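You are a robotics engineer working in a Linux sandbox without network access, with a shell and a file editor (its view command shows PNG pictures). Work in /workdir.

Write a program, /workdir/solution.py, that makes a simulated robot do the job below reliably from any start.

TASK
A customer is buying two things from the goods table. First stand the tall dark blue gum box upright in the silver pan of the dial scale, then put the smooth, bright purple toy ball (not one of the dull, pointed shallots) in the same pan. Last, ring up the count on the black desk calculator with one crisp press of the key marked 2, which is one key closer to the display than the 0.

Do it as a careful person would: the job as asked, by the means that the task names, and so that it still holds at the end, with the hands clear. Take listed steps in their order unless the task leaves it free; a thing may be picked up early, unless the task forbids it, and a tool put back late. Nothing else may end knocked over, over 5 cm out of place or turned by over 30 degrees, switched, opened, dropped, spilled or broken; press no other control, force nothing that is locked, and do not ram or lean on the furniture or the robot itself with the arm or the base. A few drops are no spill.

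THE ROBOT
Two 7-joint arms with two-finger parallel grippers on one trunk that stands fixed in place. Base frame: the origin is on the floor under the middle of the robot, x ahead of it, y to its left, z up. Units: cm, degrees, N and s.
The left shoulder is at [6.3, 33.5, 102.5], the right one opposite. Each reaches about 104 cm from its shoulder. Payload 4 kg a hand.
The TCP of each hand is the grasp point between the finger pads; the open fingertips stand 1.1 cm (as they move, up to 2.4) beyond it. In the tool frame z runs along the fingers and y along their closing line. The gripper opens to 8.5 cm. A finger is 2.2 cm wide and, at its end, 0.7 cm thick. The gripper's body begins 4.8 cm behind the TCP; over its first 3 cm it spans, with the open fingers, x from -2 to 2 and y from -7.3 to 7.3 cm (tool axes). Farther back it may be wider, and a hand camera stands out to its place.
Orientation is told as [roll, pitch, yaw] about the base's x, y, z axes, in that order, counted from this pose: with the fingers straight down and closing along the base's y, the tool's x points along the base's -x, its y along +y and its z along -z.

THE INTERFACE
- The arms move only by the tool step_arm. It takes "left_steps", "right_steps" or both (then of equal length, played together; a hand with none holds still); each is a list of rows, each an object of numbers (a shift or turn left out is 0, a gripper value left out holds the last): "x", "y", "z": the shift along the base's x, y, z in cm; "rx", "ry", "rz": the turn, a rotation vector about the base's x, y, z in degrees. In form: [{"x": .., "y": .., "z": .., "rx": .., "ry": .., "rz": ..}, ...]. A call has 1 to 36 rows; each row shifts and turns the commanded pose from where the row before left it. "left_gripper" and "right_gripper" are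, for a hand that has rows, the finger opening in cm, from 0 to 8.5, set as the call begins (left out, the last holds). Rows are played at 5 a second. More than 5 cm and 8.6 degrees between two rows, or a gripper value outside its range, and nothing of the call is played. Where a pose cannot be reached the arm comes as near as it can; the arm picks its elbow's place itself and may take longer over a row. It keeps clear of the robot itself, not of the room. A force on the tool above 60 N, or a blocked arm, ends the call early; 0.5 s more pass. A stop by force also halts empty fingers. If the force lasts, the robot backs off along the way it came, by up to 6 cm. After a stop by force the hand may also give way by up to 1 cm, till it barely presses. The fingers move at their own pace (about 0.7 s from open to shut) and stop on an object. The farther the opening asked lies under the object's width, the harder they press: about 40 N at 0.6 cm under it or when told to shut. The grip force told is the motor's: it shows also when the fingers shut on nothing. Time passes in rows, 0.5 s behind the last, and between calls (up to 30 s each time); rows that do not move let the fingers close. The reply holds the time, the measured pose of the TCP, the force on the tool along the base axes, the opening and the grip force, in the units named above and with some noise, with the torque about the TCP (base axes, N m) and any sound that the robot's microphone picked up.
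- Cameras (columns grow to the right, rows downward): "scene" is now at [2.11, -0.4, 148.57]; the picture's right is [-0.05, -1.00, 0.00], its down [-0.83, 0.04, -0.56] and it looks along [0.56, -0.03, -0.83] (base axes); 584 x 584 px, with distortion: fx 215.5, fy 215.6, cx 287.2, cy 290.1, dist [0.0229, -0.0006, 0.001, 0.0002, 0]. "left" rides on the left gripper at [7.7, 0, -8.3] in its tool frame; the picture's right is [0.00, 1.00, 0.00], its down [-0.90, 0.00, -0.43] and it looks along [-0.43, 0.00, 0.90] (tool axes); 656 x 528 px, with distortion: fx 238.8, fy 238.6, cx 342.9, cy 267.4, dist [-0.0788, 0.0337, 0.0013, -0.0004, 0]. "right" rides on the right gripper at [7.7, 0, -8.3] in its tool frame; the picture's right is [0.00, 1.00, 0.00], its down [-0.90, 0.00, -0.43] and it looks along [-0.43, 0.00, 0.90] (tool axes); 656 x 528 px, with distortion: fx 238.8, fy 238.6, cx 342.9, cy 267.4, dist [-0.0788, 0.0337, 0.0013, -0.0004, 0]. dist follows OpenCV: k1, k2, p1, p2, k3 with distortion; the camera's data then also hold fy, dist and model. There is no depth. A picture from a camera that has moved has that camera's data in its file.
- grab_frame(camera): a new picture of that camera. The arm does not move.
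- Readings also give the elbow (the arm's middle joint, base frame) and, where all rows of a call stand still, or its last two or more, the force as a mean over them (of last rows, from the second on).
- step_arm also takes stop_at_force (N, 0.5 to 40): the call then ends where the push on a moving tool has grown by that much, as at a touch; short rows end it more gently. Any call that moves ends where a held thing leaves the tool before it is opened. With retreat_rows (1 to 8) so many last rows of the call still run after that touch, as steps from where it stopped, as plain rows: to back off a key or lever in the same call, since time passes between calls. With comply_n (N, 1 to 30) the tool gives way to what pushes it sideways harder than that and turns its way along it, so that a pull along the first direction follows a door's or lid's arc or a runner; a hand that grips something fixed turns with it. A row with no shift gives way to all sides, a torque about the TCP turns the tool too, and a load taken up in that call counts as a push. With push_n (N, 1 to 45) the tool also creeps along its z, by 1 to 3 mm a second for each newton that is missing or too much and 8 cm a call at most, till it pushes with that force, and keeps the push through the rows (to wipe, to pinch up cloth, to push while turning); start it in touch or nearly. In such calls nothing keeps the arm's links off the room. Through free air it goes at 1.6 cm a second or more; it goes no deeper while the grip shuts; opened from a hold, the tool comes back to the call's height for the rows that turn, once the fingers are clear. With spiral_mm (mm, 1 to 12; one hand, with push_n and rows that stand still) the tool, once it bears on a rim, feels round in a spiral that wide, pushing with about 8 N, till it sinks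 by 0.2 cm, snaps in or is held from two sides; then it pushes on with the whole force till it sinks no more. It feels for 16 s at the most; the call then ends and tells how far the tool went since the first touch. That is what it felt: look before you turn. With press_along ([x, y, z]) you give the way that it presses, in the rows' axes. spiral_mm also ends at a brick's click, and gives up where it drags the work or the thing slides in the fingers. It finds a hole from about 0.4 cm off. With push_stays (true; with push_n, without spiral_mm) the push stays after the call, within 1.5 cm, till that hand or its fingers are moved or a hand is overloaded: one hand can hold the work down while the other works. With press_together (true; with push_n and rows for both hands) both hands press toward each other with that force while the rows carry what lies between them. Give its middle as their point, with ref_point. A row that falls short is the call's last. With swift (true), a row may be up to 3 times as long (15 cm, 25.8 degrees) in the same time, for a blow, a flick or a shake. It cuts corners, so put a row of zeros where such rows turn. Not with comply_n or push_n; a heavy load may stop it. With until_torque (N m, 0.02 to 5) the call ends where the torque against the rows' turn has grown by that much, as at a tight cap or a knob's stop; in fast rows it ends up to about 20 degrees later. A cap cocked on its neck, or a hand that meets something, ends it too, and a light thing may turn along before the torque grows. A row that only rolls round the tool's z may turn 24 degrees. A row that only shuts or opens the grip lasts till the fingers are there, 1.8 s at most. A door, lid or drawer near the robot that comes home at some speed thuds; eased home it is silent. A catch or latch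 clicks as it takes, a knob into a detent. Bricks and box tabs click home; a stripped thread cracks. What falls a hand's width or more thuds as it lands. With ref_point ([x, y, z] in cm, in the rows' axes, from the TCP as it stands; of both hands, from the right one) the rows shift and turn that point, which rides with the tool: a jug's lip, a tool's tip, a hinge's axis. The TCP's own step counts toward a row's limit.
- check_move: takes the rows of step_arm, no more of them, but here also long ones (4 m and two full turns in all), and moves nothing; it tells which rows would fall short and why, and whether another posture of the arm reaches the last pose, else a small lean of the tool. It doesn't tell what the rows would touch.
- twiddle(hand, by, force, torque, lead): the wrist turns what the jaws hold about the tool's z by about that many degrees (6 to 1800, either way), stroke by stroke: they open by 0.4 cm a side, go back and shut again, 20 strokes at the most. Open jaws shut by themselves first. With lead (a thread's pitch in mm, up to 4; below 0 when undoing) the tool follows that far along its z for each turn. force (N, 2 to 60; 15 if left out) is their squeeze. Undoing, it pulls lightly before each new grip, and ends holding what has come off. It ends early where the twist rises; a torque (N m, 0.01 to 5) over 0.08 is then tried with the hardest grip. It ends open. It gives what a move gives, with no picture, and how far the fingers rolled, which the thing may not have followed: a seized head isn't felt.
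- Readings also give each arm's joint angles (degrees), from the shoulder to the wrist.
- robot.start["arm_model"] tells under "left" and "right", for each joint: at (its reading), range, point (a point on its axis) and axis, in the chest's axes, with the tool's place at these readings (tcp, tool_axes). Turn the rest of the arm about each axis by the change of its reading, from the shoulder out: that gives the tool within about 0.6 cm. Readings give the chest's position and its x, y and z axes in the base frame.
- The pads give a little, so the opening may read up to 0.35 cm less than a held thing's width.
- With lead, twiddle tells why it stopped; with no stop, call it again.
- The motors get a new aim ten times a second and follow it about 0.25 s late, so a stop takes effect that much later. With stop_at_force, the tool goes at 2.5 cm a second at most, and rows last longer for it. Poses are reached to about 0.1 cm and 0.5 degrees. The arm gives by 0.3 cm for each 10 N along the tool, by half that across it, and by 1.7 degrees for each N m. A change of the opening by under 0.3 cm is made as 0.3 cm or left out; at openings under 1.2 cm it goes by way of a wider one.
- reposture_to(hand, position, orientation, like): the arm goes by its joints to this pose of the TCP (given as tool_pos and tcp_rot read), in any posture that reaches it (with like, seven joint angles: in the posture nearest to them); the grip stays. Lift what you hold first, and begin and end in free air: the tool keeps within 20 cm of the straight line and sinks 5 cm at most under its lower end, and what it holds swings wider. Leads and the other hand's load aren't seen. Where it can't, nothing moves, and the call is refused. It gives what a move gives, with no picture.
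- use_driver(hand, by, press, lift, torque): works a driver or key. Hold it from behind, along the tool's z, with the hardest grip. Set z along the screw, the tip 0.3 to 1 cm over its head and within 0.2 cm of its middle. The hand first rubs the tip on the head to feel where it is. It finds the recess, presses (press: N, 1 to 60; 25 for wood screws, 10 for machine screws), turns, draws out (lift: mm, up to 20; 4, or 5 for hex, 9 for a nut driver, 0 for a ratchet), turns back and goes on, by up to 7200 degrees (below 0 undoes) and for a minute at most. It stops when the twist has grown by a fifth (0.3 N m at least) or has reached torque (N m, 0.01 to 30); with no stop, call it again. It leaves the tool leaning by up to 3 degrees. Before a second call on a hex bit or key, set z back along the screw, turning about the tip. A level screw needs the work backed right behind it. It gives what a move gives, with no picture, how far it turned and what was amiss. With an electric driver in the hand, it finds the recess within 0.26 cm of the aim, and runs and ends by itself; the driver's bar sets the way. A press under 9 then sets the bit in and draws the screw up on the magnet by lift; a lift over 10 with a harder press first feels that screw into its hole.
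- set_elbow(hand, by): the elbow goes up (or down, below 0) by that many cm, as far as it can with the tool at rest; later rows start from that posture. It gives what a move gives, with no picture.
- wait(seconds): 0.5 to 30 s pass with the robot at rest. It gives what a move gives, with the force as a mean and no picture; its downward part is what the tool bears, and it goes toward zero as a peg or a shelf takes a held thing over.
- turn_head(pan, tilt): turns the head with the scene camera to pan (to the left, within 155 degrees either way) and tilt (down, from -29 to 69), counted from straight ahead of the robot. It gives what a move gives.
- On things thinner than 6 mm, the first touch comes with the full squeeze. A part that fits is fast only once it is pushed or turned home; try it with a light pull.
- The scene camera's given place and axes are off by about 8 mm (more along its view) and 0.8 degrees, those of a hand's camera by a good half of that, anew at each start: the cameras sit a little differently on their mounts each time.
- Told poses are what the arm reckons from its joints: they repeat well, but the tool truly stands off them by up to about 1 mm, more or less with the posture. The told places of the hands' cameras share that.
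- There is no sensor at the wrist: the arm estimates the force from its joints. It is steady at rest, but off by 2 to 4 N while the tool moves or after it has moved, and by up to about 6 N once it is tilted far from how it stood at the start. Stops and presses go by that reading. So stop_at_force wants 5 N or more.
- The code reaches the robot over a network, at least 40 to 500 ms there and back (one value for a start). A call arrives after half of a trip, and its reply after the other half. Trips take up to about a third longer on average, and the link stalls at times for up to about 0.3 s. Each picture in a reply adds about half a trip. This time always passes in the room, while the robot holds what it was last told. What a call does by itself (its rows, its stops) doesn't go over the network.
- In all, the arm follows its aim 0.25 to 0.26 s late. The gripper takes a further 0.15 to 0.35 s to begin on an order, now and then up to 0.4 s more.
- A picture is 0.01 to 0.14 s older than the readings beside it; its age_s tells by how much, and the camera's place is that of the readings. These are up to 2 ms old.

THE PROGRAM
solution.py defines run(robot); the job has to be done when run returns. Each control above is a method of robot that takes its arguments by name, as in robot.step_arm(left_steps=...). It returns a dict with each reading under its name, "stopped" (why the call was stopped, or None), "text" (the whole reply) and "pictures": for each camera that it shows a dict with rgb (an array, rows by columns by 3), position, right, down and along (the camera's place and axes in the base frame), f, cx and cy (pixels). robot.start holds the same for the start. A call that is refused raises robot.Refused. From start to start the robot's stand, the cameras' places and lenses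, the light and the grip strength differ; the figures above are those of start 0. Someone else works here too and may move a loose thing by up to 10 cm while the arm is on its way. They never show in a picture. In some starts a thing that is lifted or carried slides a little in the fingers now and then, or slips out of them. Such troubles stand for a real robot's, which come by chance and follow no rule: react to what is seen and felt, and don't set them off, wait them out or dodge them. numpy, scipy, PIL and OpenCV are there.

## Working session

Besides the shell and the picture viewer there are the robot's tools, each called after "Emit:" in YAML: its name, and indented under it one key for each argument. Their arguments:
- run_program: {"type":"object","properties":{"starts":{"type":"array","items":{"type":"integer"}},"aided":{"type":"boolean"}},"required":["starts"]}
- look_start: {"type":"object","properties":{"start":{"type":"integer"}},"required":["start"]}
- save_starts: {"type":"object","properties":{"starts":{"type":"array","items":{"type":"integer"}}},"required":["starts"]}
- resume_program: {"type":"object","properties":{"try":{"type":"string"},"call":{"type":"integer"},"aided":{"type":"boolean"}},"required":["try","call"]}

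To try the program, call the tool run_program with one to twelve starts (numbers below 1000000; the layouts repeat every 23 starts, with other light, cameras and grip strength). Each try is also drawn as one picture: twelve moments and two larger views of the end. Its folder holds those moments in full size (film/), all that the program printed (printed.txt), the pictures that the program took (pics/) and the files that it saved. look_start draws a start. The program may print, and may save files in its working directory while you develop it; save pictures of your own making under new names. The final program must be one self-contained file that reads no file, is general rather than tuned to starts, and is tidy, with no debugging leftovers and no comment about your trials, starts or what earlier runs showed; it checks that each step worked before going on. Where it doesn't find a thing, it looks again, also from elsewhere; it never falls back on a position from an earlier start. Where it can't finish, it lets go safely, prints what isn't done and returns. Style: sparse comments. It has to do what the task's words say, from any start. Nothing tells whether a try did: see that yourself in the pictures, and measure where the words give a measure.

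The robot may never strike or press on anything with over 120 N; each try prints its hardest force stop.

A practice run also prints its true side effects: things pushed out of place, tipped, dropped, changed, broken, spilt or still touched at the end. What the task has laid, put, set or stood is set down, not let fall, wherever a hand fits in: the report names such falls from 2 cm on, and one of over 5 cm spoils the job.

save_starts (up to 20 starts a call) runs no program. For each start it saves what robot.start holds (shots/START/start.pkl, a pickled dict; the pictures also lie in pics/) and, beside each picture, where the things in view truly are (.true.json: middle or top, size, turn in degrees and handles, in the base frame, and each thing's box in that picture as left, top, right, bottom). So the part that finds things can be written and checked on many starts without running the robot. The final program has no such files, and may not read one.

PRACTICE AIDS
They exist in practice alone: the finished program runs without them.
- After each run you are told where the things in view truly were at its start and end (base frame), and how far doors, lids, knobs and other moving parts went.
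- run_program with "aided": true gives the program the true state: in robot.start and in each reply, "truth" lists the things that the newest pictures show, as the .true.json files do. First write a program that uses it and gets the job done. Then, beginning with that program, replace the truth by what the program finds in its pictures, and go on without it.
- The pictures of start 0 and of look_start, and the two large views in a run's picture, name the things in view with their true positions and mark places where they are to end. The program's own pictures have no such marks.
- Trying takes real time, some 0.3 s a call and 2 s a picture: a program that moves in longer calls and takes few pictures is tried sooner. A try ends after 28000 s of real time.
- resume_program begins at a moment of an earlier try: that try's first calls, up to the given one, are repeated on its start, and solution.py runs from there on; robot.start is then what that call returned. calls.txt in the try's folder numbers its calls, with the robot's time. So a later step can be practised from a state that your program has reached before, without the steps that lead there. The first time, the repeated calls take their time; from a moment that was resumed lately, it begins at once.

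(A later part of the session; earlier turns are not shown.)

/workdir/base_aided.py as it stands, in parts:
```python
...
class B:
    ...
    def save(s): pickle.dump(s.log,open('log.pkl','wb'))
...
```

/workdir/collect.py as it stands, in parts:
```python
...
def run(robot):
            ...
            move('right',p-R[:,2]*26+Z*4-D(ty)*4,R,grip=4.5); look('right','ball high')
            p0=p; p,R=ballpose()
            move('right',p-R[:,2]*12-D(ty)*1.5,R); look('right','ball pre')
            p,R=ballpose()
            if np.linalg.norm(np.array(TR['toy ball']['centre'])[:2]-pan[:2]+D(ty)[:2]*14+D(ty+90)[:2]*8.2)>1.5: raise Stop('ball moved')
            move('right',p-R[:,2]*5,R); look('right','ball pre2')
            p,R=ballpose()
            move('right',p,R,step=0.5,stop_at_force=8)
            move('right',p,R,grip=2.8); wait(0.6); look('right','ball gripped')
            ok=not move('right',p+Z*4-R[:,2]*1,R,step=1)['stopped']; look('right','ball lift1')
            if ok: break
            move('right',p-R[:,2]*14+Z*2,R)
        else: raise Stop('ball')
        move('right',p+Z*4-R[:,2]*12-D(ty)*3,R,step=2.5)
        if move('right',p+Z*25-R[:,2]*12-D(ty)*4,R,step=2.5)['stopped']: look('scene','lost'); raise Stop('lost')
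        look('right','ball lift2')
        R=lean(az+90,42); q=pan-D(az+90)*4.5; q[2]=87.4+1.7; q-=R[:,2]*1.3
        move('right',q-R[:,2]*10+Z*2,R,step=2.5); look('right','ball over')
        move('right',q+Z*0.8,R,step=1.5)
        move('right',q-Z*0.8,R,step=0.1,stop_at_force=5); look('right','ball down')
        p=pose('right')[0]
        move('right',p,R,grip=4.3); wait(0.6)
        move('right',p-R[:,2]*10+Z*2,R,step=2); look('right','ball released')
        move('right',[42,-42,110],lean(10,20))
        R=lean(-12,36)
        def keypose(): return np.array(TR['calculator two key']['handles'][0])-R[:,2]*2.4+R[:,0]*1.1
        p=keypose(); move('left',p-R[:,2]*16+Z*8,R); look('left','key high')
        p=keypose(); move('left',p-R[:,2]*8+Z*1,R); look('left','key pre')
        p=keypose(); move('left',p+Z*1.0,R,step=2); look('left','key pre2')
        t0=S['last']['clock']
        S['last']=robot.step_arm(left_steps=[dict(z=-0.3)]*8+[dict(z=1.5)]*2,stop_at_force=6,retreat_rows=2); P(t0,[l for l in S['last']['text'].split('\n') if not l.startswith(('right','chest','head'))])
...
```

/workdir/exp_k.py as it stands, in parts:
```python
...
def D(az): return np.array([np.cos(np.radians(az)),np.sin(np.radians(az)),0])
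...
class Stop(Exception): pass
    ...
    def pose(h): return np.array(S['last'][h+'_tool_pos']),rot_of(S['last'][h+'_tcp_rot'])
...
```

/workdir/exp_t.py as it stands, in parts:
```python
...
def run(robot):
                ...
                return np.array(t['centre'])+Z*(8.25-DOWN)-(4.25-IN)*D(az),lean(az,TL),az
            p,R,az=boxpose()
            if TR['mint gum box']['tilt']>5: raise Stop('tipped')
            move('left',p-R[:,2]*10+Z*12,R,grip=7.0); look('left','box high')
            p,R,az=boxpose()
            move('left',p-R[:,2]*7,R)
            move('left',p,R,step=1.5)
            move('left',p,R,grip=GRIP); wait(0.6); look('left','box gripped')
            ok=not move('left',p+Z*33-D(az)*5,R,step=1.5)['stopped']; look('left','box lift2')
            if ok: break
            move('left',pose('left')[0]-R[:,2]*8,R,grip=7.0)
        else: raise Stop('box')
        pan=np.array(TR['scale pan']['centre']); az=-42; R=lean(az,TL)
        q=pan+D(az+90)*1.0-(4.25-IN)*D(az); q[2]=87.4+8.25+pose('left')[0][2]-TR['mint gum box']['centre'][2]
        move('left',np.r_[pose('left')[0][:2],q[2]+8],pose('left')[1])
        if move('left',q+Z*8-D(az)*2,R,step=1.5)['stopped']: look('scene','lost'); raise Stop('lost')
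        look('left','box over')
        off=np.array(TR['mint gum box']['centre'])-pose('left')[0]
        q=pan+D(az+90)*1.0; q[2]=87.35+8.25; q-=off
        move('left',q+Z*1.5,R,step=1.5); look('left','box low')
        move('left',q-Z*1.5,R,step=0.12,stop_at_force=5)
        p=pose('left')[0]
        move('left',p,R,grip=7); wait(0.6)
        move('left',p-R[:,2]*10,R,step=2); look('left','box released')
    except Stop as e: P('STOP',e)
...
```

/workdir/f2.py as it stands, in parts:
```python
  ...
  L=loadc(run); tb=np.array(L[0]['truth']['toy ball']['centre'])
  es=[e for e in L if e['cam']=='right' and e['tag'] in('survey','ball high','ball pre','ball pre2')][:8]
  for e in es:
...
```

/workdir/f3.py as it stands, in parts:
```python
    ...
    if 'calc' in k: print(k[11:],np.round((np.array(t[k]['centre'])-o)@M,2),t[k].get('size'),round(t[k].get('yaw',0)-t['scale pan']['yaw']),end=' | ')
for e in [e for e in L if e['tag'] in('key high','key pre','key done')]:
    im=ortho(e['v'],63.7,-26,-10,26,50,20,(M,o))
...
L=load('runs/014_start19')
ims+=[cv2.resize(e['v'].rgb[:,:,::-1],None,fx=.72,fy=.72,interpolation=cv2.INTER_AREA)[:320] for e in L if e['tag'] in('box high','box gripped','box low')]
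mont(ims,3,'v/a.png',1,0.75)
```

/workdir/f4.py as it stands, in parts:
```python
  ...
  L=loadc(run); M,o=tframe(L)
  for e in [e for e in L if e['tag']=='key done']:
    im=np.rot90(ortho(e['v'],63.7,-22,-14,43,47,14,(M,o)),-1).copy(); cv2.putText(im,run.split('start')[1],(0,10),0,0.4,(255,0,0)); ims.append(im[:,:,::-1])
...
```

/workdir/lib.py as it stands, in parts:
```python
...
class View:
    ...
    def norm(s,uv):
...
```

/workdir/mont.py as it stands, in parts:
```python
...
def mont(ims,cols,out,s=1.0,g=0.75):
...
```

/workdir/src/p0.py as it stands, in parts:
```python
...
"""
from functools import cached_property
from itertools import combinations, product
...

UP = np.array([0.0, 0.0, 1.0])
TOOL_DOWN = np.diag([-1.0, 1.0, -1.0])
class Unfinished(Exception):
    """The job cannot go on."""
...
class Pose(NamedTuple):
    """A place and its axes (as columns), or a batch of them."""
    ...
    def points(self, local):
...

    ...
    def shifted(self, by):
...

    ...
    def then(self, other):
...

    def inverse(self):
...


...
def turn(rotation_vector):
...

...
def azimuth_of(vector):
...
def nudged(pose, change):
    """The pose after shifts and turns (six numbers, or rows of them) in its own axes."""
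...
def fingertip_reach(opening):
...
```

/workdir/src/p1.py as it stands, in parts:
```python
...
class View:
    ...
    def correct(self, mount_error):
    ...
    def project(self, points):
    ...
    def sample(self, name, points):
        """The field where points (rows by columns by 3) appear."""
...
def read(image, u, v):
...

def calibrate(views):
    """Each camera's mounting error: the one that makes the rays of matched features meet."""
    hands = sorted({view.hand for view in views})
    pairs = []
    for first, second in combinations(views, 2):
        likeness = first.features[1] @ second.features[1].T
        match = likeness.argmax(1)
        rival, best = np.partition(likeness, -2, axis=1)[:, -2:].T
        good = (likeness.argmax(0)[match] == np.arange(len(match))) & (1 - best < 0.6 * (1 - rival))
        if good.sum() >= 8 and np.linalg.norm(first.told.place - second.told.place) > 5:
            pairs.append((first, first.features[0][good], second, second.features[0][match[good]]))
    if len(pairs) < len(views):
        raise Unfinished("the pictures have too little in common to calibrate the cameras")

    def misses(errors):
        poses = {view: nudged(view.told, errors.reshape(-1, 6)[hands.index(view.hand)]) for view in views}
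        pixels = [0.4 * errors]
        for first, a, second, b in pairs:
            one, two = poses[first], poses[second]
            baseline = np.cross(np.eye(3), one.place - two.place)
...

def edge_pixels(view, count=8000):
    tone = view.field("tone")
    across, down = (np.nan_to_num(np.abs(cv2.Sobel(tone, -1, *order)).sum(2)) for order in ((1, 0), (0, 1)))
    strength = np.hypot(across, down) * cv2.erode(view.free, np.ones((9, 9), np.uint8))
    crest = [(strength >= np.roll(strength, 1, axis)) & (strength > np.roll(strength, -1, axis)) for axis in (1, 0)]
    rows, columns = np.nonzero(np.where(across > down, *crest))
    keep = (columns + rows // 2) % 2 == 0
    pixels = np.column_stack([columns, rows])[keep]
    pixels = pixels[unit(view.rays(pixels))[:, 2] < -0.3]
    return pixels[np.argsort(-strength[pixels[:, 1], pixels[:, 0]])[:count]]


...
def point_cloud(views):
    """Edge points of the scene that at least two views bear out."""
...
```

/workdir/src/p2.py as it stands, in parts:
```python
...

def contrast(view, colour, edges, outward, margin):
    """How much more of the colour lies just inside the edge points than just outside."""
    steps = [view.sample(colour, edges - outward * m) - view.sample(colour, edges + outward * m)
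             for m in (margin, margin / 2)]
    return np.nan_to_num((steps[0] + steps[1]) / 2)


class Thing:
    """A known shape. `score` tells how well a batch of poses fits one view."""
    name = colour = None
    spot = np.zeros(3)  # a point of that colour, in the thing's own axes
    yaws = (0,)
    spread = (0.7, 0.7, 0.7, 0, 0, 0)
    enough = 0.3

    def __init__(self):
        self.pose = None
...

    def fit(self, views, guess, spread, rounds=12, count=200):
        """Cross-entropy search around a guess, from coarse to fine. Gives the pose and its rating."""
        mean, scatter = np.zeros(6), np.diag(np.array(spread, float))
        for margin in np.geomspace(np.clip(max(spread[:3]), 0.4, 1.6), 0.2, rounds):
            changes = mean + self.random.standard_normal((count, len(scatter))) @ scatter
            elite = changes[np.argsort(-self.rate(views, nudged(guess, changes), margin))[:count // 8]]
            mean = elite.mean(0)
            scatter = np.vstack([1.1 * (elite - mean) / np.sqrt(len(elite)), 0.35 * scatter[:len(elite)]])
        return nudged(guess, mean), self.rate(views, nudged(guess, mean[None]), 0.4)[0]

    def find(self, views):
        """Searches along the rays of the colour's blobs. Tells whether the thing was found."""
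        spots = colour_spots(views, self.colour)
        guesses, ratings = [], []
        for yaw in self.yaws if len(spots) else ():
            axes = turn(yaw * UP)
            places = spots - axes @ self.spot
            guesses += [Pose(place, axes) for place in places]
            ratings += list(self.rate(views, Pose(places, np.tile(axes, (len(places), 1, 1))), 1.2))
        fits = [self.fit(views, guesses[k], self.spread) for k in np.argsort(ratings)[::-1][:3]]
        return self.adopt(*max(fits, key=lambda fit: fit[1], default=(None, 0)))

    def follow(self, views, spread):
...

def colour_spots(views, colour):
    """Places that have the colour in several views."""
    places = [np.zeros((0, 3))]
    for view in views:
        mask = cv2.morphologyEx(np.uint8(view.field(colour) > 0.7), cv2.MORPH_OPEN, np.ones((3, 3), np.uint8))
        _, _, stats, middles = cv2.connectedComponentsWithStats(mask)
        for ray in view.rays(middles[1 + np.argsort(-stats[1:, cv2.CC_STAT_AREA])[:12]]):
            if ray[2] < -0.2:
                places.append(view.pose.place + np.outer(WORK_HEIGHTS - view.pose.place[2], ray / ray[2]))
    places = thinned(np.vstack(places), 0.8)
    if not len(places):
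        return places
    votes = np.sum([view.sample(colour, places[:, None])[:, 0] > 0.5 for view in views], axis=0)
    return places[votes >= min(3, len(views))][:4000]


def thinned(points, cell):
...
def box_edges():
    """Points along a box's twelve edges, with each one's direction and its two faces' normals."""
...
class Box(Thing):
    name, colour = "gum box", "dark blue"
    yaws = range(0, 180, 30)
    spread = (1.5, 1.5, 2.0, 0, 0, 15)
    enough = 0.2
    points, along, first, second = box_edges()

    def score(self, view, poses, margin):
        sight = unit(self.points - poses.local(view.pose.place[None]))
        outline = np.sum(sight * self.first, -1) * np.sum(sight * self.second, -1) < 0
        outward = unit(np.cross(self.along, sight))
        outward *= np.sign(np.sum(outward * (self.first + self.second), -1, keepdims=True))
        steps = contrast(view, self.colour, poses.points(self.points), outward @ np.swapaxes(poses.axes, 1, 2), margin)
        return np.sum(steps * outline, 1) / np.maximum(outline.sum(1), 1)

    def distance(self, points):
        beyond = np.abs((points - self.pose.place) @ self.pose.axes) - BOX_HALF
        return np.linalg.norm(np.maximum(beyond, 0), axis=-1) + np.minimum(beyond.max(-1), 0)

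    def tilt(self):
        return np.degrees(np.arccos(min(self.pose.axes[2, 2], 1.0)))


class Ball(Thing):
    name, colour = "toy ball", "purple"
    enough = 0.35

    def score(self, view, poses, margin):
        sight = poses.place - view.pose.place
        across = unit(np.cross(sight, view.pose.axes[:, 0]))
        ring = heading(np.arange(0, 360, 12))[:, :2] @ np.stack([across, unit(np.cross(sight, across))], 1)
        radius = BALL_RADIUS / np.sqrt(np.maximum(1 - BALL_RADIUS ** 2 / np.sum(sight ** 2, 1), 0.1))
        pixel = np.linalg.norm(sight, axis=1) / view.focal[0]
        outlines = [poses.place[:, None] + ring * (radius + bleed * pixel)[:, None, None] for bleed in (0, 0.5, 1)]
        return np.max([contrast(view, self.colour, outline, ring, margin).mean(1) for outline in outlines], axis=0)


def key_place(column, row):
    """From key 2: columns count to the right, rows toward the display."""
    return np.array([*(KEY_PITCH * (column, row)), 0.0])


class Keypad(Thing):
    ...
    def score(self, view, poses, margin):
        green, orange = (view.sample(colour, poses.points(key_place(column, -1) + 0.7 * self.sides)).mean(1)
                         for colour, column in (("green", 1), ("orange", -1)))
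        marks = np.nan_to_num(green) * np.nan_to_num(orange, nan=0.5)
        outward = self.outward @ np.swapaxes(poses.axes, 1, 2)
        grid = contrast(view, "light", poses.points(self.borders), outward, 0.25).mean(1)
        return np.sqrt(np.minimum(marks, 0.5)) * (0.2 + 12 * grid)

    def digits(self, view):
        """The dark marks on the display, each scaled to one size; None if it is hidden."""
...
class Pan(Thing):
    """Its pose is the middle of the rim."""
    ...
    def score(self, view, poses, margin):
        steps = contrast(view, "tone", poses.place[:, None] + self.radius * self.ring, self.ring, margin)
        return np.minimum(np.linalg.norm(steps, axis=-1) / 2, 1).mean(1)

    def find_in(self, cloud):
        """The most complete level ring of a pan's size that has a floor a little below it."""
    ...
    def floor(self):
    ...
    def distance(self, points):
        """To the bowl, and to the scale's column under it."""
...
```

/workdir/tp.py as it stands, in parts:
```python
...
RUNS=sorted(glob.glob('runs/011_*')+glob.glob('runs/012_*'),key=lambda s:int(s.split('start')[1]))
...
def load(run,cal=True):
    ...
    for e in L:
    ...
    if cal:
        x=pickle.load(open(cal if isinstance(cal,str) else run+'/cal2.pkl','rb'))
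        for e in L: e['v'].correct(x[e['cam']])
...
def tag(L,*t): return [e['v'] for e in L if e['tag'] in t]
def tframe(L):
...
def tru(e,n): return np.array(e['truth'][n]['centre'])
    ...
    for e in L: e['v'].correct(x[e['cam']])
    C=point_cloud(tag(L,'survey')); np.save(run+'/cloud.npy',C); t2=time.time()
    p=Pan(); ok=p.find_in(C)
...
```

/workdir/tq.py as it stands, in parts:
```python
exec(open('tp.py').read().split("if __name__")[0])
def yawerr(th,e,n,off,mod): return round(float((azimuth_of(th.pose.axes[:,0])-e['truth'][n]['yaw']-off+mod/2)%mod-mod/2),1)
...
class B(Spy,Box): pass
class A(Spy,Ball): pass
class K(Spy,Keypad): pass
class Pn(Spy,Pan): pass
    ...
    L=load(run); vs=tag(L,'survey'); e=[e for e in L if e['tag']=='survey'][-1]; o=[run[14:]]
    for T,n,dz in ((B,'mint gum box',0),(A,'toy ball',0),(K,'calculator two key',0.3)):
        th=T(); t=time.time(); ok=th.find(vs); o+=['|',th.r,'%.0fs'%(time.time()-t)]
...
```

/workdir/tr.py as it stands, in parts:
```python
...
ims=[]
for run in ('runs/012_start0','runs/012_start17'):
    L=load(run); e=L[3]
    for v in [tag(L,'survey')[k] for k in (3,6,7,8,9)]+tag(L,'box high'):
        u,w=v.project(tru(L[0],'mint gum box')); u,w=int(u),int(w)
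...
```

```bash
cd /workdir && python - <<'EOF'
s=open('src/p2.py').read()
old=s[s.index("        steps = contrast(view, self.colour, poses.points(self.points)"):s.index("    def distance(self, points):\n        beyond")]
new='''        edges, outward = poses.points(self.points), outward @ np.swapaxes(poses.axes, 1, 2)
        steps = contrast(view, self.colour, edges, outward, margin) + sharpness(view, edges, outward, margin)
        filled = np.nan_to_num(view.sample(self.colour, poses.points(self.inside)), nan=0.5).mean(1)
        return filled * np.sum(steps * outline, 1) / np.maximum(outline.sum(1), 1)

'''
s=s.replace(old,new)
s=s.replace("    points, along, first, second = box_edges()\n","    points, along, first, second = box_edges()\n    inside = np.array(list(product((-0.6, 0, 0.6), (-0.5, 0.5), (-0.5, 0, 0.5, 0.85)))) * BOX_HALF\n")
s=s.replace('''class Thing:
    """A known''','''def sharpness(view, edges, outward, margin):
    """How clearly the picture changes across the edge points, from 0 to 1."""
    step = np.linalg.norm(contrast(view, "tone", edges, outward, margin), axis=-1)
    return step / (step + 2)


class Thing:
    """A known''')
s=s.replace('''        steps = contrast(view, "tone", poses.place[:, None] + self.radius * self.ring, self.ring, margin)
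        return np.minimum(np.linalg.norm(steps, axis=-1) / 2, 1).mean(1)''','''        return sharpness(view, poses.place[:, None] + self.radius * self.ring, self.ring, margin).mean(1)''')
s=s.replace("places = thinned(np.vstack(places), 0.8)","places = thinned(np.vstack(places), cell)").replace("def colour_spots(views, colour):","def colour_spots(views, colour, cell):").replace("colour_spots(views, self.colour)","colour_spots(views, self.colour, max(self.spread[0], 0.8))")
s=s.replace("spread = (1.5, 1.5, 2.0, 0, 0, 15)","spread = (2.0, 2.0, 2.0, 0, 0, 15)")
open('src/p2.py','w').write(s)
EOF
cat > tb.py <<'EOF'
exec(open('tq.py').read().rsplit("if __name__",1)[0])
N='mint gum box'
def tpose(e): return Pose(tru(e,N),turn((e['truth'][N]['yaw']+90)*UP))
for run in RUNS[int(sys.argv[1])::2]:
    L=load(run); vs=tag(L,'survey'); e=L[11]; o=[run[14:]]
    th=B(); t=time.time(); th.find(vs); o+=[th.r,'%.0fs'%(time.time()-t),th.pose.place-tru(e,N),yawerr(th,e,N,90,180)]
    T=tframe(L); o+=['cup %.2f'%th.fit(vs,Pose(T.points(np.array([[-21.7,-5.2,65]]))[0],np.eye(3)),th.spread)[1]]
    for g in ('box high','box pre'):
        th.follow(tag(L,g)[:1],(2,2,0,0,0,8)); o+=['|',th.r,(th.pose.place-tru(e,N))@tpose(e).axes,yawerr(th,e,N,90,180)]
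    th.follow(vs+tag(L,'box high')[:1]+tag(L,'box pre')[:1],(.5,.5,.5,0,0,3)); o+=['|',th.r,(th.pose.place-tru(e,N))@tpose(e).axes,yawerr(th,e,N,90,180)]
    print(*o,flush=True)
EOF
export OMP_NUM_THREADS=1 OPENBLAS_NUM_THREADS=1; (python tb.py 0 & python tb.py 1; wait) 2>&1 | sed 's/array//g; s/np.float64//g; s/  */ /g' | tail -30
```

```text
4 0.82 8s [-0.2 0.2 0.3] 0.6 cup 0.36 | 1.06 [-0.4 0. 0.3] -0.0 | 0.97 [-0.2 0. 0.3] -1.6 | 0.97 [-0.3 0. 0.2] 0.5
0 0.75 8s [-0.2 0.3 0.4] 0.6 cup 0.37 | 1.02 [-0.3 0.1 0.4] -0.2 | 0.88 [-0.1 0.1 0.4] -1.0 | 0.88 [-0.3 0.1 0.3] -0.1
9 0.48 9s [-28.5 -4.1 -14.8] -48.4 cup 0.45 | 0.08 [-17.3 -23. -14.8] -48.4 | 0.09 [-17.3 -23. -14.8] -48.4 | 0.49 [-17.2 -23.1 -14.4] -48.4
8 0.73 9s [-0.2 0.1 0. ] 1.5 cup 0.38 | 1.07 [-0.2 -0.1 0. ] 0.6 | 0.95 [ 0. -0.2 0. ] -2.1 | 0.89 [-0.2 -0.1 0. ] -0.1
13 0.85 8s [-0.1 -0.1 -0.1] 1.3 cup 0.40 | 1.11 [-0. -0.1 -0.1] 1.1 | 0.95 [-0. -0.1 -0.1] -0.8 | 1.0 [-0. -0.1 -0. ] 0.3
10 0.86 9s [-0.4 0.1 0.5] 0.5 cup 0.37 | 1.09 [-0.5 -0.1 0.5] -0.2 | 1.01 [-0.4 -0.2 0.5] -0.9 | 0.99 [-0.4 -0.1 0.3] -0.4
15 0.88 7s [-0.2 0.3 0.1] 1.4 cup 0.36 | 1.16 [-0.3 0. 0.1] -0.8 | 1.12 [-0.2 0. 0.1] -1.1 | 1.07 [-0.2 0.1 -0.2] 0.4
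14 0.86 8s [-0.4 0.1 0.2] 1.3 cup 0.43 | 1.08 [-0.5 -0.1 0.2] 2.4 | 1.17 [-0.4 -0.1 0.2] -1.3 | 1.03 [-0.4 -0.1 0.2] 1.0
17 0.78 8s [-0.1 0.1 0.1] 2.0 cup 0.38 | 1.08 [-0.1 -0. 0.1] -0.2 | 0.99 [0. 0. 0.1] -1.1 | 0.95 [-0.1 0. 0. ] 0.7
16 0.83 8s [-0.1 0.3 -0.2] 0.1 cup 0.37 | 1.16 [-0.1 0.1 -0.2] -0.2 | 0.94 [ 0.1 0.1 -0.2] -1.4 | 0.97 [-0.2 0.1 -0.1] -0.0
19 0.82 9s [-0.3 0.1 0.5] 0.9 cup 0.31 | 1.03 [-0.5 -0.1 0.5] 1.1 | 0.95 [-0.5 -0.1 0.5] -0.5 | 0.93 [-0.4 -0.1 0.4] -0.1
18 0.83 8s [-0.1 0. 0.3] 1.3 cup 0.23 | 1.1 [-0.1 -0.1 0.3] 0.3 | 1.04 [ 0. -0. 0.3] -1.4 | 0.97 [-0.1 -0. 0.2] 0.4
21 0.8 9s [-0.4 0.2 0.2] 1.0 cup 0.33 | 1.1 [-0.3 -0.1 0.2] 0.9 | 1.04 [-0.3 -0.1 0.2] 0.9 | 0.97 [-0.3 -0.1 0.2] 0.7
20 0.72 9s [-0.3 0. 0.2] 2.2 cup 0.37 | 1.1 [-0.2 -0.3 0.2] 0.6 | 0.96 [-0.2 -0.2 0.2] 0.6 | 0.91 [-0.2 -0.2 0.1] 0.6
```

```bash
cd /workdir && cat > tf.py <<'EOF'
exec(open('tq.py').read().rsplit("if __name__",1)[0])
import copy
from mont import mont
np.set_printoptions(precision=2)
def pad_edges(opening,hw=1.1,th=0.72,ln=3.75,dt=0):
    tip,pad=fingertip_reach(opening)+dt,opening/2
    lines=[((-hw,pad,tip),(hw,pad,tip),(0,-1,0)),((-hw,pad,tip),(-hw,pad,tip-ln),(-1,0,0)),((hw,pad,tip),(hw,pad+th,tip),(0,0,1)),((hw,pad+th,tip),(hw,pad+th,tip-ln),(0,1,0)),((hw,pad,tip-ln),(hw,pad+th,tip-ln),(0,0,1))]
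    P=np.vstack([np.linspace(a,b,8)[1:-1] for a,b,_ in lines]); N=np.repeat([n for *_,n in lines],6,0)
    return np.vstack([P,P*(1,-1,1)]),np.vstack([N,N*(1,-1,1)])*1.0
class Pads(Spy,Thing):
    def score(s,view,poses,margin):
        P,N=pad_edges(view.opening); return sharpness(view,poses.points(P),N@view.tool.axes.T,margin/2.5).mean(1)
ims=[]; D=[]
for run in RUNS:
    L=load(run); x=pickle.load(open(run+'/cal2.pkl','rb')); o=[run[14:]]
    for h in ('left','right'):
        vs=[v for v in tag(L,'start','survey') if v.hand==h]; m=copy.copy(vs[-1]); m.rgb=np.mean([v.rgb for v in vs],0); m.fields={}; m.free=np.ones_like(m.free)
        th=Pads(); p,r=th.fit([m],m.tool,(.2,.2,.3,0,0,0)); d=(p.place-m.tool.place)@m.tool.axes; o+=[h[0],d,round(r,2)]; D.append(d)
        if run[14:] in('0','17') and h=='left':
            s=5; c=cv2.resize(np.uint8(m.rgb[280:390,200:490]),None,fx=s,fy=s,interpolation=cv2.INTER_CUBIC)
            for u,w in zip(*m.project(p.points(pad_edges(m.opening)[0]))): cv2.circle(c,(int((u-199.5)*s),int((w-279.5)*s)),2,(0,255,0),-1)
            ims.append(np.hstack([c[:,:450],c[:,-450:]])[:,:,::-1])
    print(*o)
print(np.mean(D,0),np.std(D,0)); mont(ims,2,'v/a.png',0.8,0.55)
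EOF
python tf.py 2>&1 | sed 's/  */ /g' | tail -20
```

```text
0 l [ 0.17 -0.01 -0.23] 0.53 r [ 0.02 0.14 -0.09] 0.51
4 l [ 0. -0.02 -0.24] 0.54 r [-0.05 0.1 -0.15] 0.54
8 l [-0.21 0.13 -0.1 ] 0.55 r [-0.08 0.08 0.07] 0.52
9 l [-0.18 0.07 -0.28] 0.56 r [-0.05 0.11 -0.16] 0.51
10 l [-0.06 0.2 -0.25] 0.55 r [-0.15 0.03 -0.3 ] 0.54
13 l [-0.06 0.17 0.21] 0.55 r [-0.07 0.02 -0.02] 0.54
14 l [-0.21 0.13 -0.24] 0.52 r [-0.1 0.14 0.02] 0.51
15 l [-0.15 0.05 0.14] 0.55 r [-0.09 0.06 0.17] 0.51
16 l [-0.16 -0.02 0.02] 0.56 r [-0.07 0.16 0.15] 0.53
17 l [-0.02 0.12 0.2 ] 0.53 r [-0.06 0.04 0.13] 0.54
18 l [ 0.1 0.1 -0.08] 0.53 r [ 0.01 0.05 -0.16] 0.53
19 l [-0.02 0.19 -0.2 ] 0.49 r [-0.03 0.06 -0.2 ] 0.56
20 l [-0.12 0.18 -0.13] 0.54 r [-0.19 0.16 0.02] 0.51
21 l [-0.01 0.04 -0.33] 0.55 r [-0.13 0.02 -0.09] 0.51
[-0.07 0.09 -0.08] [0.09 0.06 0.16]
```

View /workdir/v/a.png

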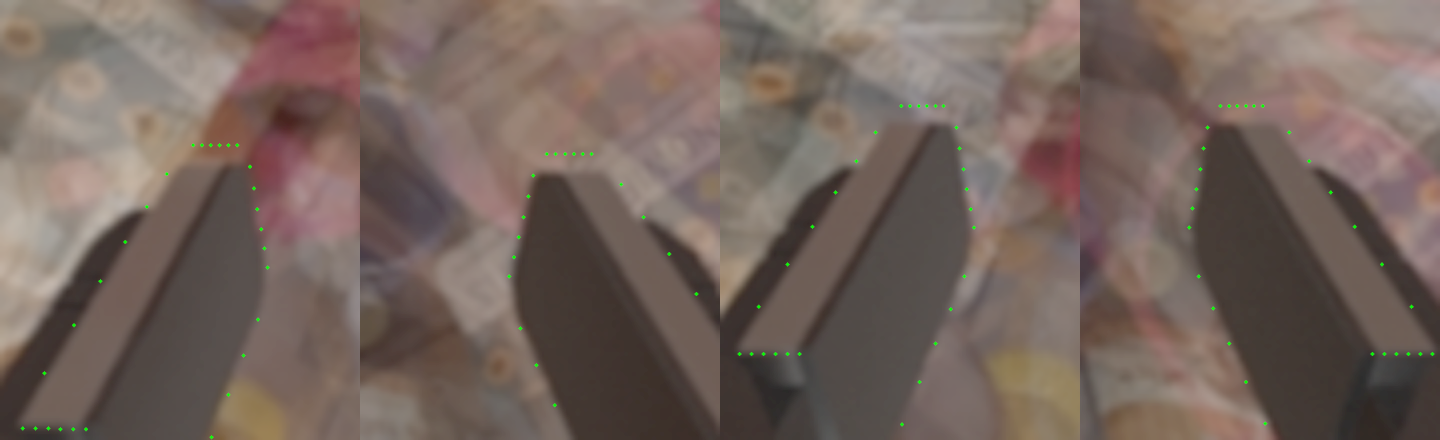

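```bash
cd /workdir && cat > tf2.py <<'EOF'
exec(open('tf.py').read().split("class Pads")[0])
S=np.array([1.1,0.72,3.5,-0.1,0.0])
def edges(s,o):
    P,N=pad_edges(o,*s[:4]); P=P+np.sign(P[:,1:2])*[0,s[4],0]; return P,N
class Pads(Spy,Thing):
    def score(s,view,poses,margin):
        P,N=edges(S,view.opening); return sharpness(view,poses.points(P),N@view.tool.axes.T,margin/2.5).mean(1)
M=[]
for run in RUNS:
    L=load(run)
    for h in ('left','right'):
        vs=[v for v in tag(L,'start','survey') if v.hand==h]; m=copy.copy(vs[-1]); m.rgb=np.mean([v.rgb for v in vs],0); m.fields={}; m.free=np.ones_like(m.free); M.append(m)
rng=np.random.default_rng(0)
for it in range(4):
    F=[Pads().fit([m],m.tool,(.2,.2,.3,0,0,0)) for m in M]; D=np.array([(p.place-m.tool.place)@m.tool.axes for (p,r),m in zip(F,M)])
    print(S,D.mean(0),D.std(0),np.mean([r for p,r in F]).round(3)); D2=D-D.mean(0)*[0,0,1]
    sd=np.full(5,0.08)
    for k in range(7):
        B_=S+sd*rng.standard_normal((80,5)); E=np.array([edges(b,8.5)[0] for b in B_]); N=edges(S,8.5)[1]
        sc=sum(sharpness(m,m.tool.points(E+d),N@m.tool.axes.T,0.08).mean(1) for m,d in zip(M,D2)); el=B_[np.argsort(-sc)[:10]]; S=el.mean(0); sd=el.std(0)+0.3*sd
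print(D[:,2].reshape(-1,2).T); print(D[:,0].reshape(-1,2).T)
EOF
python tf2.py 2>&1 | sed 's/  */ /g' | tail -20
```

```text
[ 1.1 0.72 3.5 -0.1 0. ] [-0.08 0.09 -0.13] [0.07 0.07 0.15] 0.563
[ 0.98 0.82 3.52 -0.12 -0.01] [-0.1 0.09 0.03] [0.07 0.07 0.15] 0.579
[ 0.98 0.83 3.52 -0.09 0. ] [-0.11 0.09 0.01] [0.07 0.07 0.15] 0.579
[ 0.96 0.85 3.54 -0.06 0. ] [-0.12 0.09 0.02] [0.07 0.07 0.15] 0.579
[[-0.21 -0.22 0.08 -0.1 -0.24 0.27 -0.04 0.19 0.23 0.23 -0.05 -0.16 0.06 -0.07]
 [-0.05 -0.05 0.14 -0.09 -0.18 0.09 0.08 0.25 0.18 0.18 -0.08 -0.17 0.11 0.06]]
[[ 0.08 -0.08 -0.21 -0.17 -0.15 -0.13 -0.2 -0.23 -0.16 -0.1 0.01 -0.11 -0.12 -0.02]
 [-0.05 -0.09 -0.15 -0.1 -0.19 -0.1 -0.19 -0.14 -0.13 -0.09 -0.03 -0.12 -0.23 -0.19]]
```

```bash
cd /workdir && python - <<'EOF'
s=open('src/p1.py').read()
s=s.replace('''def calibrate(views):
    """Each camera's mounting error: the one that makes the rays of matched features meet."""
    hands = sorted({view.hand for view in views})
    pairs = []''','''def matched_features(views):
    pairs = []''')
old=s[s.index("    if len(pairs) < len(views):"):s.index("def edge_pixels")]
new='''    return pairs


def mount_errors(views, pairs, expected, firmness):
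    """Each camera's shift and turn on its mount: those that make the rays of matched features meet."""
    def misses(errors):
        poses = {view: nudged(view.told, errors.reshape(2, 6)[HANDS.index(view.hand)]) for view in views}
        pixels = [np.tile(firmness * (errors.reshape(2, 6) - expected), 20).ravel()]
        for first, a, second, b in pairs:
            one, two = poses[first], poses[second]
            essential = one.axes.T @ np.cross(np.eye(3), one.place - two.place) @ two.axes
            lines = np.hstack([(a @ essential)[:, :2], (b @ essential.T)[:, :2]])
            pixels.append(first.focal[0] * np.sum(a @ essential * b, 1) / np.linalg.norm(lines, axis=1))
        return np.concatenate(pixels)

    errors = expected.ravel()
    for tolerance in (3.0, 1.0, 0.4):
        errors = least_squares(misses, errors, loss="cauchy", f_scale=tolerance).x
    for view in views:
        view.correct(errors.reshape(2, 6)[HANDS.index(view.hand)])
    return errors.reshape(2, 6)


'''
s=s.replace(old,new); open('src/p1.py','w').write(s)
s=open('src/p0.py').read()
s=s.replace("UP = np.array",'HANDS = ("left", "right")\nUP = np.array',1).replace("from functools","from copy import copy\nfrom functools"); open('src/p0.py','w').write(s)
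s=open('src/p2.py').read()
s=s.replace("    enough = 0.2\n    points,","    enough = 0.55\n    points,")
s=s.replace('''        fits = [self.fit(views, guesses[k], self.spread) for k in np.argsort(ratings)[::-1][:3]]
''','''        seeds = []
        for k in np.argsort(ratings)[::-1]:
            if len(seeds) < 6 and sum(np.linalg.norm(guesses[k].place - seed.place) < 12 for seed in seeds) < 2:
                seeds.append(guesses[k])
        fits = [self.fit(views, seed, self.spread) for seed in seeds]
''')
s+='''class Pads(Thing):
    """The gripper's own finger pads. Their pose is the tool's."""

    def score(self, view, poses, margin):
        tip, inner = fingertip_reach(view.opening) - 0.08, view.opening / 2
        top, bottom, outer, root = 0.86, -1.08, inner + 0.84, tip - 3.53
        lines = [((bottom, inner, tip), (top, inner, tip), (0, -1, 0)),
                 ((bottom, inner, tip), (bottom, inner, root), (-1, 0, 0)),
                 ((top, outer, tip), (top, outer, root), (0, 1, 0)),
                 ((top, inner, tip), (top, outer, tip), (0, 0, 1)),
                 ((top, inner, root), (top, outer, root), (0, 0, 1))]
        edges = np.vstack([np.linspace(start, end, 8)[1:-1] for start, end, _ in lines])
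        across = np.repeat([line[2] for line in lines], 6, axis=0)
        edges, across = (np.vstack([rows, rows * (1, -1, 1)]) for rows in (edges, across))
        return sharpness(view, poses.points(edges), across @ view.tool.axes.T, margin / 2.5).mean(1)


def calibrate(views):
    """Corrects the views and gives each camera's mounting error. The pads fix what features leave loose."""
    pairs = matched_features(views)
    if len(pairs) < len(views):
        raise Unfinished("the pictures have too little in common to calibrate the cameras")
    errors = mount_errors(views, pairs, np.zeros((2, 6)), 0.1)
    for hand, error in zip(HANDS, errors):
        own = [view for view in views if view.hand == hand]
        blend = copy(own[-1])
        blend.rgb, blend.free, blend.fields = np.mean([view.rgb for view in own], 0), np.ones_like(blend.free), {}
        pads, rating = Pads().fit([blend], blend.tool, (0.2, 0.2, 0.3, 0, 0, 0))
        if rating > 0.4:
            error[:3] -= (pads.place - blend.tool.place) @ blend.told.axes
    return dict(zip(HANDS, mount_errors(views, pairs, errors, np.repeat([30, 0.1], 3))))


'''
open('src/p2.py','w').write(s)
EOF
cat > tc.py <<'EOF'
exec(open('tq.py').read().rsplit("if __name__",1)[0])
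np.set_printoptions(precision=2)
for run in RUNS[int(sys.argv[1])::2]:
    L=load(run,False); x=calibrate(tag(L,'start','survey')); pickle.dump(x,open(run+'/cal2.pkl','wb'))
    for e in L: e['v'].correct(x[e['cam']])
    vs=tag(L,'survey'); e=L[11]; o=[run[14:]]
    C=point_cloud(vs); np.save(run+'/cloud.npy',C); p=Pan(); p.find_in(C); o+=[p.floor()-tframe(L).place-87.37*UP]
    for T,n,dz in ((B,'mint gum box',0),(A,'toy ball',0),(K,'calculator two key',0.3)):
        th=T(); ok=th.find(vs); o+=['|',th.r]
        if ok: o+=[th.pose.place-tru(e,n)-dz*UP]
    print(*o,flush=True)
EOF
export OMP_NUM_THREADS=1 OPENBLAS_NUM_THREADS=1; (python tc.py 0 & python tc.py 1; wait) 2>&1 | sed 's/  */ /g; s/0\././g' | tail -30
```

```text
4 [.02 .04 .09] | .81 [-.25 .23 .3 ] | .82 [-.21 .08 .22] | .54 [-.16 .09 .01]
0 [-. -. .15] | .75 [-.27 .32 .37] | .73 [-.19 -.09 .45] | .57 [-.09 .05 -.06]
9 [ .09 -.06 .08] | .69 [-.27 .11 .27] | .81 [-.39 -.01 .42] | .59 [-.15 -. -.3 ]
8 [-.1 -.1 .11] | .73 [-.15 .15 .12] | .78 [-.34 -.06 .51] | .48 [ .01 -.11 -.46]
13 [-.03 -.17 -.04] | .85 [-.11 .02 .03] | .84 [-.14 -.22 .12] | .74 [ .07 -.07 -.4 ]
10 [-.04 -.08 -. ] | .87 [-.24 .2 .25] | .78 [-.35 -.03 .23] | .68 [-.12 .03 -.36]
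14 [-.14 -.03 .04] | .86 [-.38 .19 .21] | .83 [-.46 -.05 .63] | .53 [-.17 -. -.24]
15 [-.06 .11 .03] | .88 [-.27 .31 .28] | .74 [-.29 .1 .34] | .65 [-.17 .19 -.13]
16 [ .03 .06 -.04] | .83 [-.15 .27 .09] | .76 [-.28 .17 .21] | .87 [-.01 .11 -.23]
17 [ .11 -.06 .11] | .78 [-.17 .13 .31] | .78 [-.25 -.16 .37] | .52 [ .01 -.02 -.13]
18 [ .05 -.18 .1 ] | .83 [-.1 .06 .27] | .8 [-.1 -.16 .15] | .65 [-.04 -.05 -.23]
19 [-.05 -.09 .07] | .82 [-.24 .16 .34] | .78 [-.34 -.18 .19] | .64 [-.15 -.04 -.32]
20 [ .04 -.18 .11] | .72 [-.27 .1 .25] | .81 [-.3 -.14 .41] | .54 [-.04 -.06 -.42]
21 [-.08 -.08 .06] | .8 [-.41 .18 .27] | .76 [-.41 .02 .38] | .65 [-.26 .01 -.1 ]
```

```bash
cd /workdir && sed -i 's/for bleed in (0, 0.5, 1)\]/for bleed in BLEED]/' src/p2.py && cat > td.py <<'EOF'
exec(open('tq.py').read().rsplit("if __name__",1)[0])
np.set_printoptions(precision=2)
R={}
def add(k,*v): R.setdefault(k,[]).append(np.hstack(v))
for run in RUNS:
    if '19' in run[10:]: continue
    L=load(run); vs=tag(L,'survey'); e=L[11]; tb=tru(e,'toy ball'); I=np.eye(3)
    for BLEED in ((0,0.5,1),(0,0.8,1.6),(0.5,1,1.5,2),(-0.5,0.25,1,1.75)):
        th=A(); th.pose=Pose(tb,I); th.follow(vs,th.spread); add(('survey',BLEED),th.pose.place-tb,th.r)
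    BLEED=(0,0.8,1.6)
    for g in ('ball high','ball pre','ball pre2'):
        th.pose=Pose(tb+[1,1,0],I); th.follow(tag(L,g)[:1],(1.5,1.5,0,0,0,0)); add(g,th.pose.place-tb,th.r)
    for g in ('ball pre','ball pre2','ball gripped','ball lift2','ball over','ball down','ball released'):
        e=[e for e in L if e['tag']==g][-1]; t=tru(e,'toy ball'); th.pose=Pose(t+[.3,.3,.3],I); th.follow([e['v']],(.7,.7,.7,0,0,0)); add(g+' free',th.pose.place-t,th.r)
    e=[e for e in L if e['tag']=='key high'][-1]; tk=tru(e,'calculator two key')+0.3*UP; th=K(); th.pose=Pose(tk,turn((tframe(L).axes[1,0]*0+e['truth']['calculator two key']['yaw']-45)*UP))
    th.find(vs); k0=th.pose
    for gs in (('key high',),('key pre',),('key high','key pre'),('survey','key high','key pre')):
        th.pose=k0; th.follow(tag(L,*gs),(.3,.3,.3,0,0,2)); add(gs,th.pose.place-tk,th.r)
    d0,d1=th.digits(tag(L,'key pre')[0]),th.digits(tag(L,'key done')[0]); dh=th.digits(tag(L,'key high')[0])
    print(run[14:],len(d0),len(d1),'%.2f %.2f'%(np.abs(d0[0]-dh[0]).mean(),np.abs(d0[0]-d1[0]).mean()),end=' | ')
    p=Pn(); p.find_in(np.load(run+'/cloud.npy')); p0=p.pose
    for g in ('box high','box lift2','box over','ball lift2','ball over'):
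        p.pose=p0.shifted([2,-2,0]); p.follow(tag(L,g)[-1:],(4,4,0,0,0,0)); add('pan '+g,p.pose.place-p0.place,p.r)
print()
for k,v in R.items(): v=np.array(v); print(k,'mean',v.mean(0),'sd',v.std(0)[:3],'min r',v[:,3].min())
EOF
python td.py 2>&1 | sed 's/  */ /g; s/0\././g' | tail -40
```

```text
Traceback (most recent call last):
 File "/workdir/td.py", line 15, in <module>
 e=[e for e in L if e['tag']=='key high'][-1]; tk=tru(e,'calculator two key')+.3*UP; th=K(); th.pose=Pose(tk,turn((tframe(L).axes[1,0]*0+e['truth']['calculator two key']['yaw']-45)*UP))
 ~~~~~~~~~~~~~~~~~~~~~~~~~~~~~~~~^^^^^^^
KeyError: 'yaw'
```

```bash
cd /workdir && sed -i "s/; th.pose=Pose(tk,turn((tframe.*$//" td.py && python td.py 2>&1 | sed 's/  */ /g; s/0\././g' | tail -40
```

```text
0 1 2 .61 .49 | 4 1 1 .62 .47 | 8 1 1 .63 .46 | 9 1 2 .60 .47 | 10 1 3 .61 .46 | 13 1 1 .63 .49 | 14 1 2 .62 .49 | 15 1 1 .59 .50 | 16 1 1 .60 .49 | 17 1 1 .60 .49 | 18 1 2 .62 .47 | 20 1 2 .60 .49 | 21 1 2 .61 .49 | 
('survey', (0, .5, 1)) mean [-.29 -.04 .34 .79] sd [.1 .11 .14] min r .73
('survey', (0, .8, 1.6)) mean [-.29 -.04 .32 .78] sd [.1 .11 .15] min r .72
('survey', (.5, 1, 1.5, 2)) mean [-.27 -.05 .31 .78] sd [.1 .11 .14] min r .73
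('survey', (-.5, .25, 1, 1.75)) mean [-.29 -.04 .33 .78] sd [.1 .11 .15] min r .73
ball high mean [-.22 -.03 . .87] sd [.09 .08 . ] min r .83
ball pre mean [-.25 -.04 . .92] sd [.11 .06 . ] min r .88
ball pre2 mean [-.17 -.06 . .91] sd [.08 .06 . ] min r .88
ball pre free mean [-.22 -.1 .32 .94] sd [.1 .06 .33] min r .9
ball pre2 free mean [-.15 -.08 -.06 .92] sd [.1 .06 .18] min r .89
ball gripped free mean [-.13 -.06 -.29 .41] sd [.21 .17 .38] min r .31
ball lift2 free mean [ .1 .24 -.31 .33] sd [.38 .15 1.28] min r .27
ball over free mean [ .17 .25 -.44 .34] sd [.23 .18 1.25] min r .29
ball down free mean [.26 .29 .16 .3 ] sd [.13 .04 .5 ] min r .25
ball released free mean [ .08 .25 -1.33 .8 ] sd [.08 .11 .23] min r .74
('key high',) mean [-.14 .05 -.03 1.3 ] sd [.06 .05 .12] min r 1.03
('key pre',) mean [-.07 .05 -.3 1.98] sd [.04 .05 .09] min r 1.77
('key high', 'key pre') mean [-.08 .05 -.26 1.63] sd [.05 .05 .09] min r 1.39
('survey', 'key high', 'key pre') mean [-.08 .04 -.25 1.14] sd [.06 .05 .1 ] min r .98
pan box high mean [3.78 6.59 . .39] sd [2.19 3.36 . ] min r .35
pan box lift2 mean [ .06 -.07 . .6 ] sd [.09 .06 . ] min r .51
pan box over mean [ 3.58 -6.43 . .32] sd [3.18 7.89 . ] min r .23
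pan ball lift2 mean [-5.34 3.92 . .4 ] sd [1.73 3.26 . ] min r .35
pan ball over mean [.13 .9 . .42] sd [2.51 2.37 . ] min r .27
```

```bash
cd /workdir && python - <<'EOF'
s=open('src/p2.py').read()
old=s[s.index("        pixel = np.linalg.norm(sight, axis=1) / view.focal[0]"):s.index("def key_place")]
new='''        outline = poses.place[:, None] + ring * radius[:, None, None]
        purple = contrast(view, self.colour, outline, ring, margin).mean(1)
        return np.sqrt(np.maximum(purple, 0)) * sharpness(view, outline, ring, margin / 2).mean(1)


'''
s=s.replace(old,new); open('src/p2.py','w').write(s)
EOF
cat > te.py <<'EOF'
exec(open('tq.py').read().rsplit("if __name__",1)[0])
np.set_printoptions(precision=2)
R={}
def add(k,*v): R.setdefault(k,[]).append(np.hstack(v))
for run in RUNS:
    if '19' in run[10:]: continue
    L=load(run); vs=tag(L,'survey'); e=L[11]; tb=tru(e,'toy ball'); I=np.eye(3)
    th=A(); th.enough=0; th.find(vs); add('survey',th.pose.place-tb,th.r)
    th.pose=Pose(tb+[0,9,0],I); th.follow(tag(L,'ball pre')[:1],(1.5,1.5,0,0,0,0)); add('false',0,0,0,-th.r)
    for g in ('ball high','ball pre','ball pre2','ball released'):
        e=[e for e in L if e['tag']==g][-1]; tb=tru(e,'toy ball')
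        th.pose=Pose(tb+[1,1,0],I); th.follow([e['v']],(1.5,1.5,0,0,0,0)); add(g,th.pose.place-tb,th.r)
for k,v in R.items(): v=np.array(v); print(k,'mean',v.mean(0),'sd',v.std(0)[:3],'min r',v[:,3].min().round(2))
N='mint gum box'; np.set_printoptions(precision=1)
for run in sorted(glob.glob('runs/013*')+glob.glob('runs/014*')):
    L=load(run,'runs/012_'+run[9:]+'/cal2.pkl'); g=[e for e in L if e['tag']=='box gripped'][0]
    held=g['v'].tool.inverse().then(Pose(tru(g,N),turn(azimuth_of(g['v'].tool.axes[:,2])*UP))); o=[run[5:]]; th=B(); th.enough=0
    for e in L:
        if e['tag'] in('box gripped','box lift2','box over','box low'):
            th.pose=e['v'].tool.then(held); t=time.time(); th.follow([e['v']],(1,0.1,2,0,5,0)); t=time.time()-t
            o+=['|',th.r,(th.pose.place-tru(e,N))@th.pose.axes,'%.0f/%d'%(th.tilt(),e['truth'][N]['tilt'])]
    print(*o,'%.2f'%t)
EOF
python te.py 2>&1 | sed 's/  */ /g; s/0\././g' | tail -40
```

```text
survey mean [-.23 -.02 .39 .49] sd [.11 .1 .18] min r .41
false mean [ . . . -.07] sd [. . .] min r -.1
ball high mean [-.12 -.04 . .58] sd [.09 .07 . ] min r .5
ball pre mean [-.12 -.09 . .69] sd [.1 .06 . ] min r .64
ball pre2 mean [-.08 -.08 . .7 ] sd [.09 .06 . ] min r .69
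ball released mean [-.14 -.04 . .48] sd [.08 .08 . ] min r .45
013_start0 | .73 [ .1 .1 -.3] 1/0 | .87 [ .3 -.1 -.4] 2/0 | .67 [ .3 -.1 -.3] 1/0 | .69 [-. . -.3] 1/0 .13
013_start17 | .68 [ .3 . -.4] 1/0 | .86 [ .3 . -.4] 0/0 | .85 [ .2 . -.5] 1/0 | .73 [ .2 .1 -.4] 1/0 .12
013_start19 | .67 [ .4 -. -.6] 2/0 | .79 [ .4 -. -.5] 3/0 | .47 [ 2.4 -. -1.1] 12/1 | .44 [ 2.5 -.1 -1. ] 14/2 .12
013_start8 | .76 [ .3 -. -.6] 2/0 | .97 [ 1.7 -.1 -1.5] 10/1 | .83 [ 1.8 -.2 -1.6] 11/1 | .87 [ 1.7 . -1.7] 11/1 .12
014_start10 | .78 [ .4 . -.4] 3/0 | 1.01 [ .1 . -.2] 0/1 | .59 [ .1 -. -.3] 1/1 | .45 [ .1 . -.3] 1/1 .13
014_start17 | .71 [ .4 -.1 -.3] 3/0 | .76 [ .6 -. -.3] 7/2 | .61 [ .7 .1 -.4] 7/3 | .43 [ 1.7 -. -.7] 11/5 .13
014_start19 | .75 [ .4 -. -.3] 3/0 | .9 [ .7 .1 -.4] 5/0 | .42 [ .5 .1 -.4] 7/6 | .44 [ .3 .2 -.4] 0/6 .13
014_start4 | .74 [ .3 . -.2] 3/0 | .88 [ .2 . -.2] 3/1 | .84 [ .3 -. -.2] 3/1 | .78 [-. -. -.2] 1/1 .12
014_start8 | .79 [ . -. -.3] 0/0 | .9 [ .2 -. -.3] 0/0 | .59 [ .1 . -.3] 1/1 | .47 [ .3 -. -.4] 2/2 .13
```

```bash
cd /workdir && python - <<'EOF'
s=open('src/p2.py').read()
old=s[s.index("def contrast("):s.index("def sharpness")]
new='''def contrast(view, colour, edges, outward, margin):
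    """How much more of the colour lies inside the edge points than outside, within a margin and a pixel or so."""
    reach = outward * (margin + 1.3 * np.linalg.norm(edges - view.pose.place, axis=-1, keepdims=True) / view.focal[0])
    steps = [view.sample(colour, edges - step) - view.sample(colour, edges + step) for step in (reach, reach / 2)]
    return np.nan_to_num((steps[0] + steps[1]) / 2)


'''
s=s.replace(old,new)
s=s.replace("np.geomspace(np.clip(max(spread[:3]), 0.4, 1.6), 0.2, rounds)","np.geomspace(np.clip(0.7 * max(spread[:3]), 0.1, 1.4), 0.02, rounds)").replace("rounds=12","rounds=16")
s=s.replace("nudged(guess, mean[None]), 0.4)[0]","nudged(guess, mean[None]), 0.2)[0]").replace("(len(places), 1, 1))), 1.2)","(len(places), 1, 1))), 1.0)")
s=s.replace("poses.points(self.borders), outward, 0.25)","poses.points(self.borders), outward, 0.08)").replace("across @ view.tool.axes.T, margin / 2.5)","across @ view.tool.axes.T, margin)")
s=s.replace("sharpness(view, outline, ring, margin / 2)","sharpness(view, outline, ring, margin)")
s=s.replace("0.35 * scatter[:len(elite)]","0.5 * scatter[:len(elite)]").replace("1.1 * (elite - mean)","(elite - mean)")
open('src/p2.py','w').write(s)
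EOF
python te.py 2>&1 | sed 's/  */ /g; s/0\././g' | tail -40
```

```text
survey mean [-.27 -.02 .41 .65] sd [.1 .1 .18] min r .59
false mean [ . . . -.09] sd [. . .] min r -.12
ball high mean [-.16 -.03 . .69] sd [.08 .08 . ] min r .62
ball pre mean [-.14 -.08 . .72] sd [.1 .06 . ] min r .68
ball pre2 mean [-.1 -.08 . .71] sd [.1 .06 . ] min r .7
ball released mean [-.15 -.06 . .51] sd [.08 .08 . ] min r .48
013_start0 | .73 [-.1 .1 -.2] 1/0 | .9 [-. -. -.2] 1/0 | .73 [ . -. -.2] 1/0 | .67 [-. .1 -.2] 1/0 .17
013_start17 | .7 [ .1 . -.4] 1/0 | .87 [ .1 .1 -.3] 0/0 | .84 [ .2 . -.4] 2/0 | .71 [ .2 .1 -.3] 1/0 .18
013_start19 | .73 [ .1 . -.4] 0/0 | .88 [ .1 -. -.3] 1/0 | .54 [ .4 .1 -.5] 1/1 | .53 [ .3 .1 -.5] 0/2 .18
013_start8 | .67 [ .2 . -.5] 0/0 | .93 [ 1.7 -.1 -1.5] 11/1 | .8 [ 1.8 -.1 -1.6] 11/1 | .83 [ 1.7 -.1 -1.7] 11/1 .17
014_start10 | .87 [ .1 -. -.3] 1/0 | .99 [-. -. -.2] 0/1 | .56 [ .1 -.1 -.2] 1/1 | .46 [ .1 . -.3] 1/1 .18
014_start17 | .73 [ .2 . -.2] 2/0 | .79 [ .1 . -.3] 3/2 | .66 [ .3 .1 -.4] 5/3 | .54 [ . . -.3] 1/5 .16
014_start19 | .83 [-. -.1 -.2] 0/0 | .87 [ .5 .1 -.4] 5/0 | .44 [ .1 . -.2] 0/6 | .46 [ .1 .1 -.3] 0/6 .17
014_start4 | .76 [-. . -.1] 0/0 | .9 [-. . -.1] 1/1 | .9 [ . . -.2] 1/1 | .76 [-. . -.2] 1/1 .17
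014_start8 | .78 [ . -. -.3] 0/0 | .88 [ .1 -. -.3] 0/0 | .57 [ .1 . -.2] 1/1 | .44 [ .1 -. -.3] 3/2 .18
```

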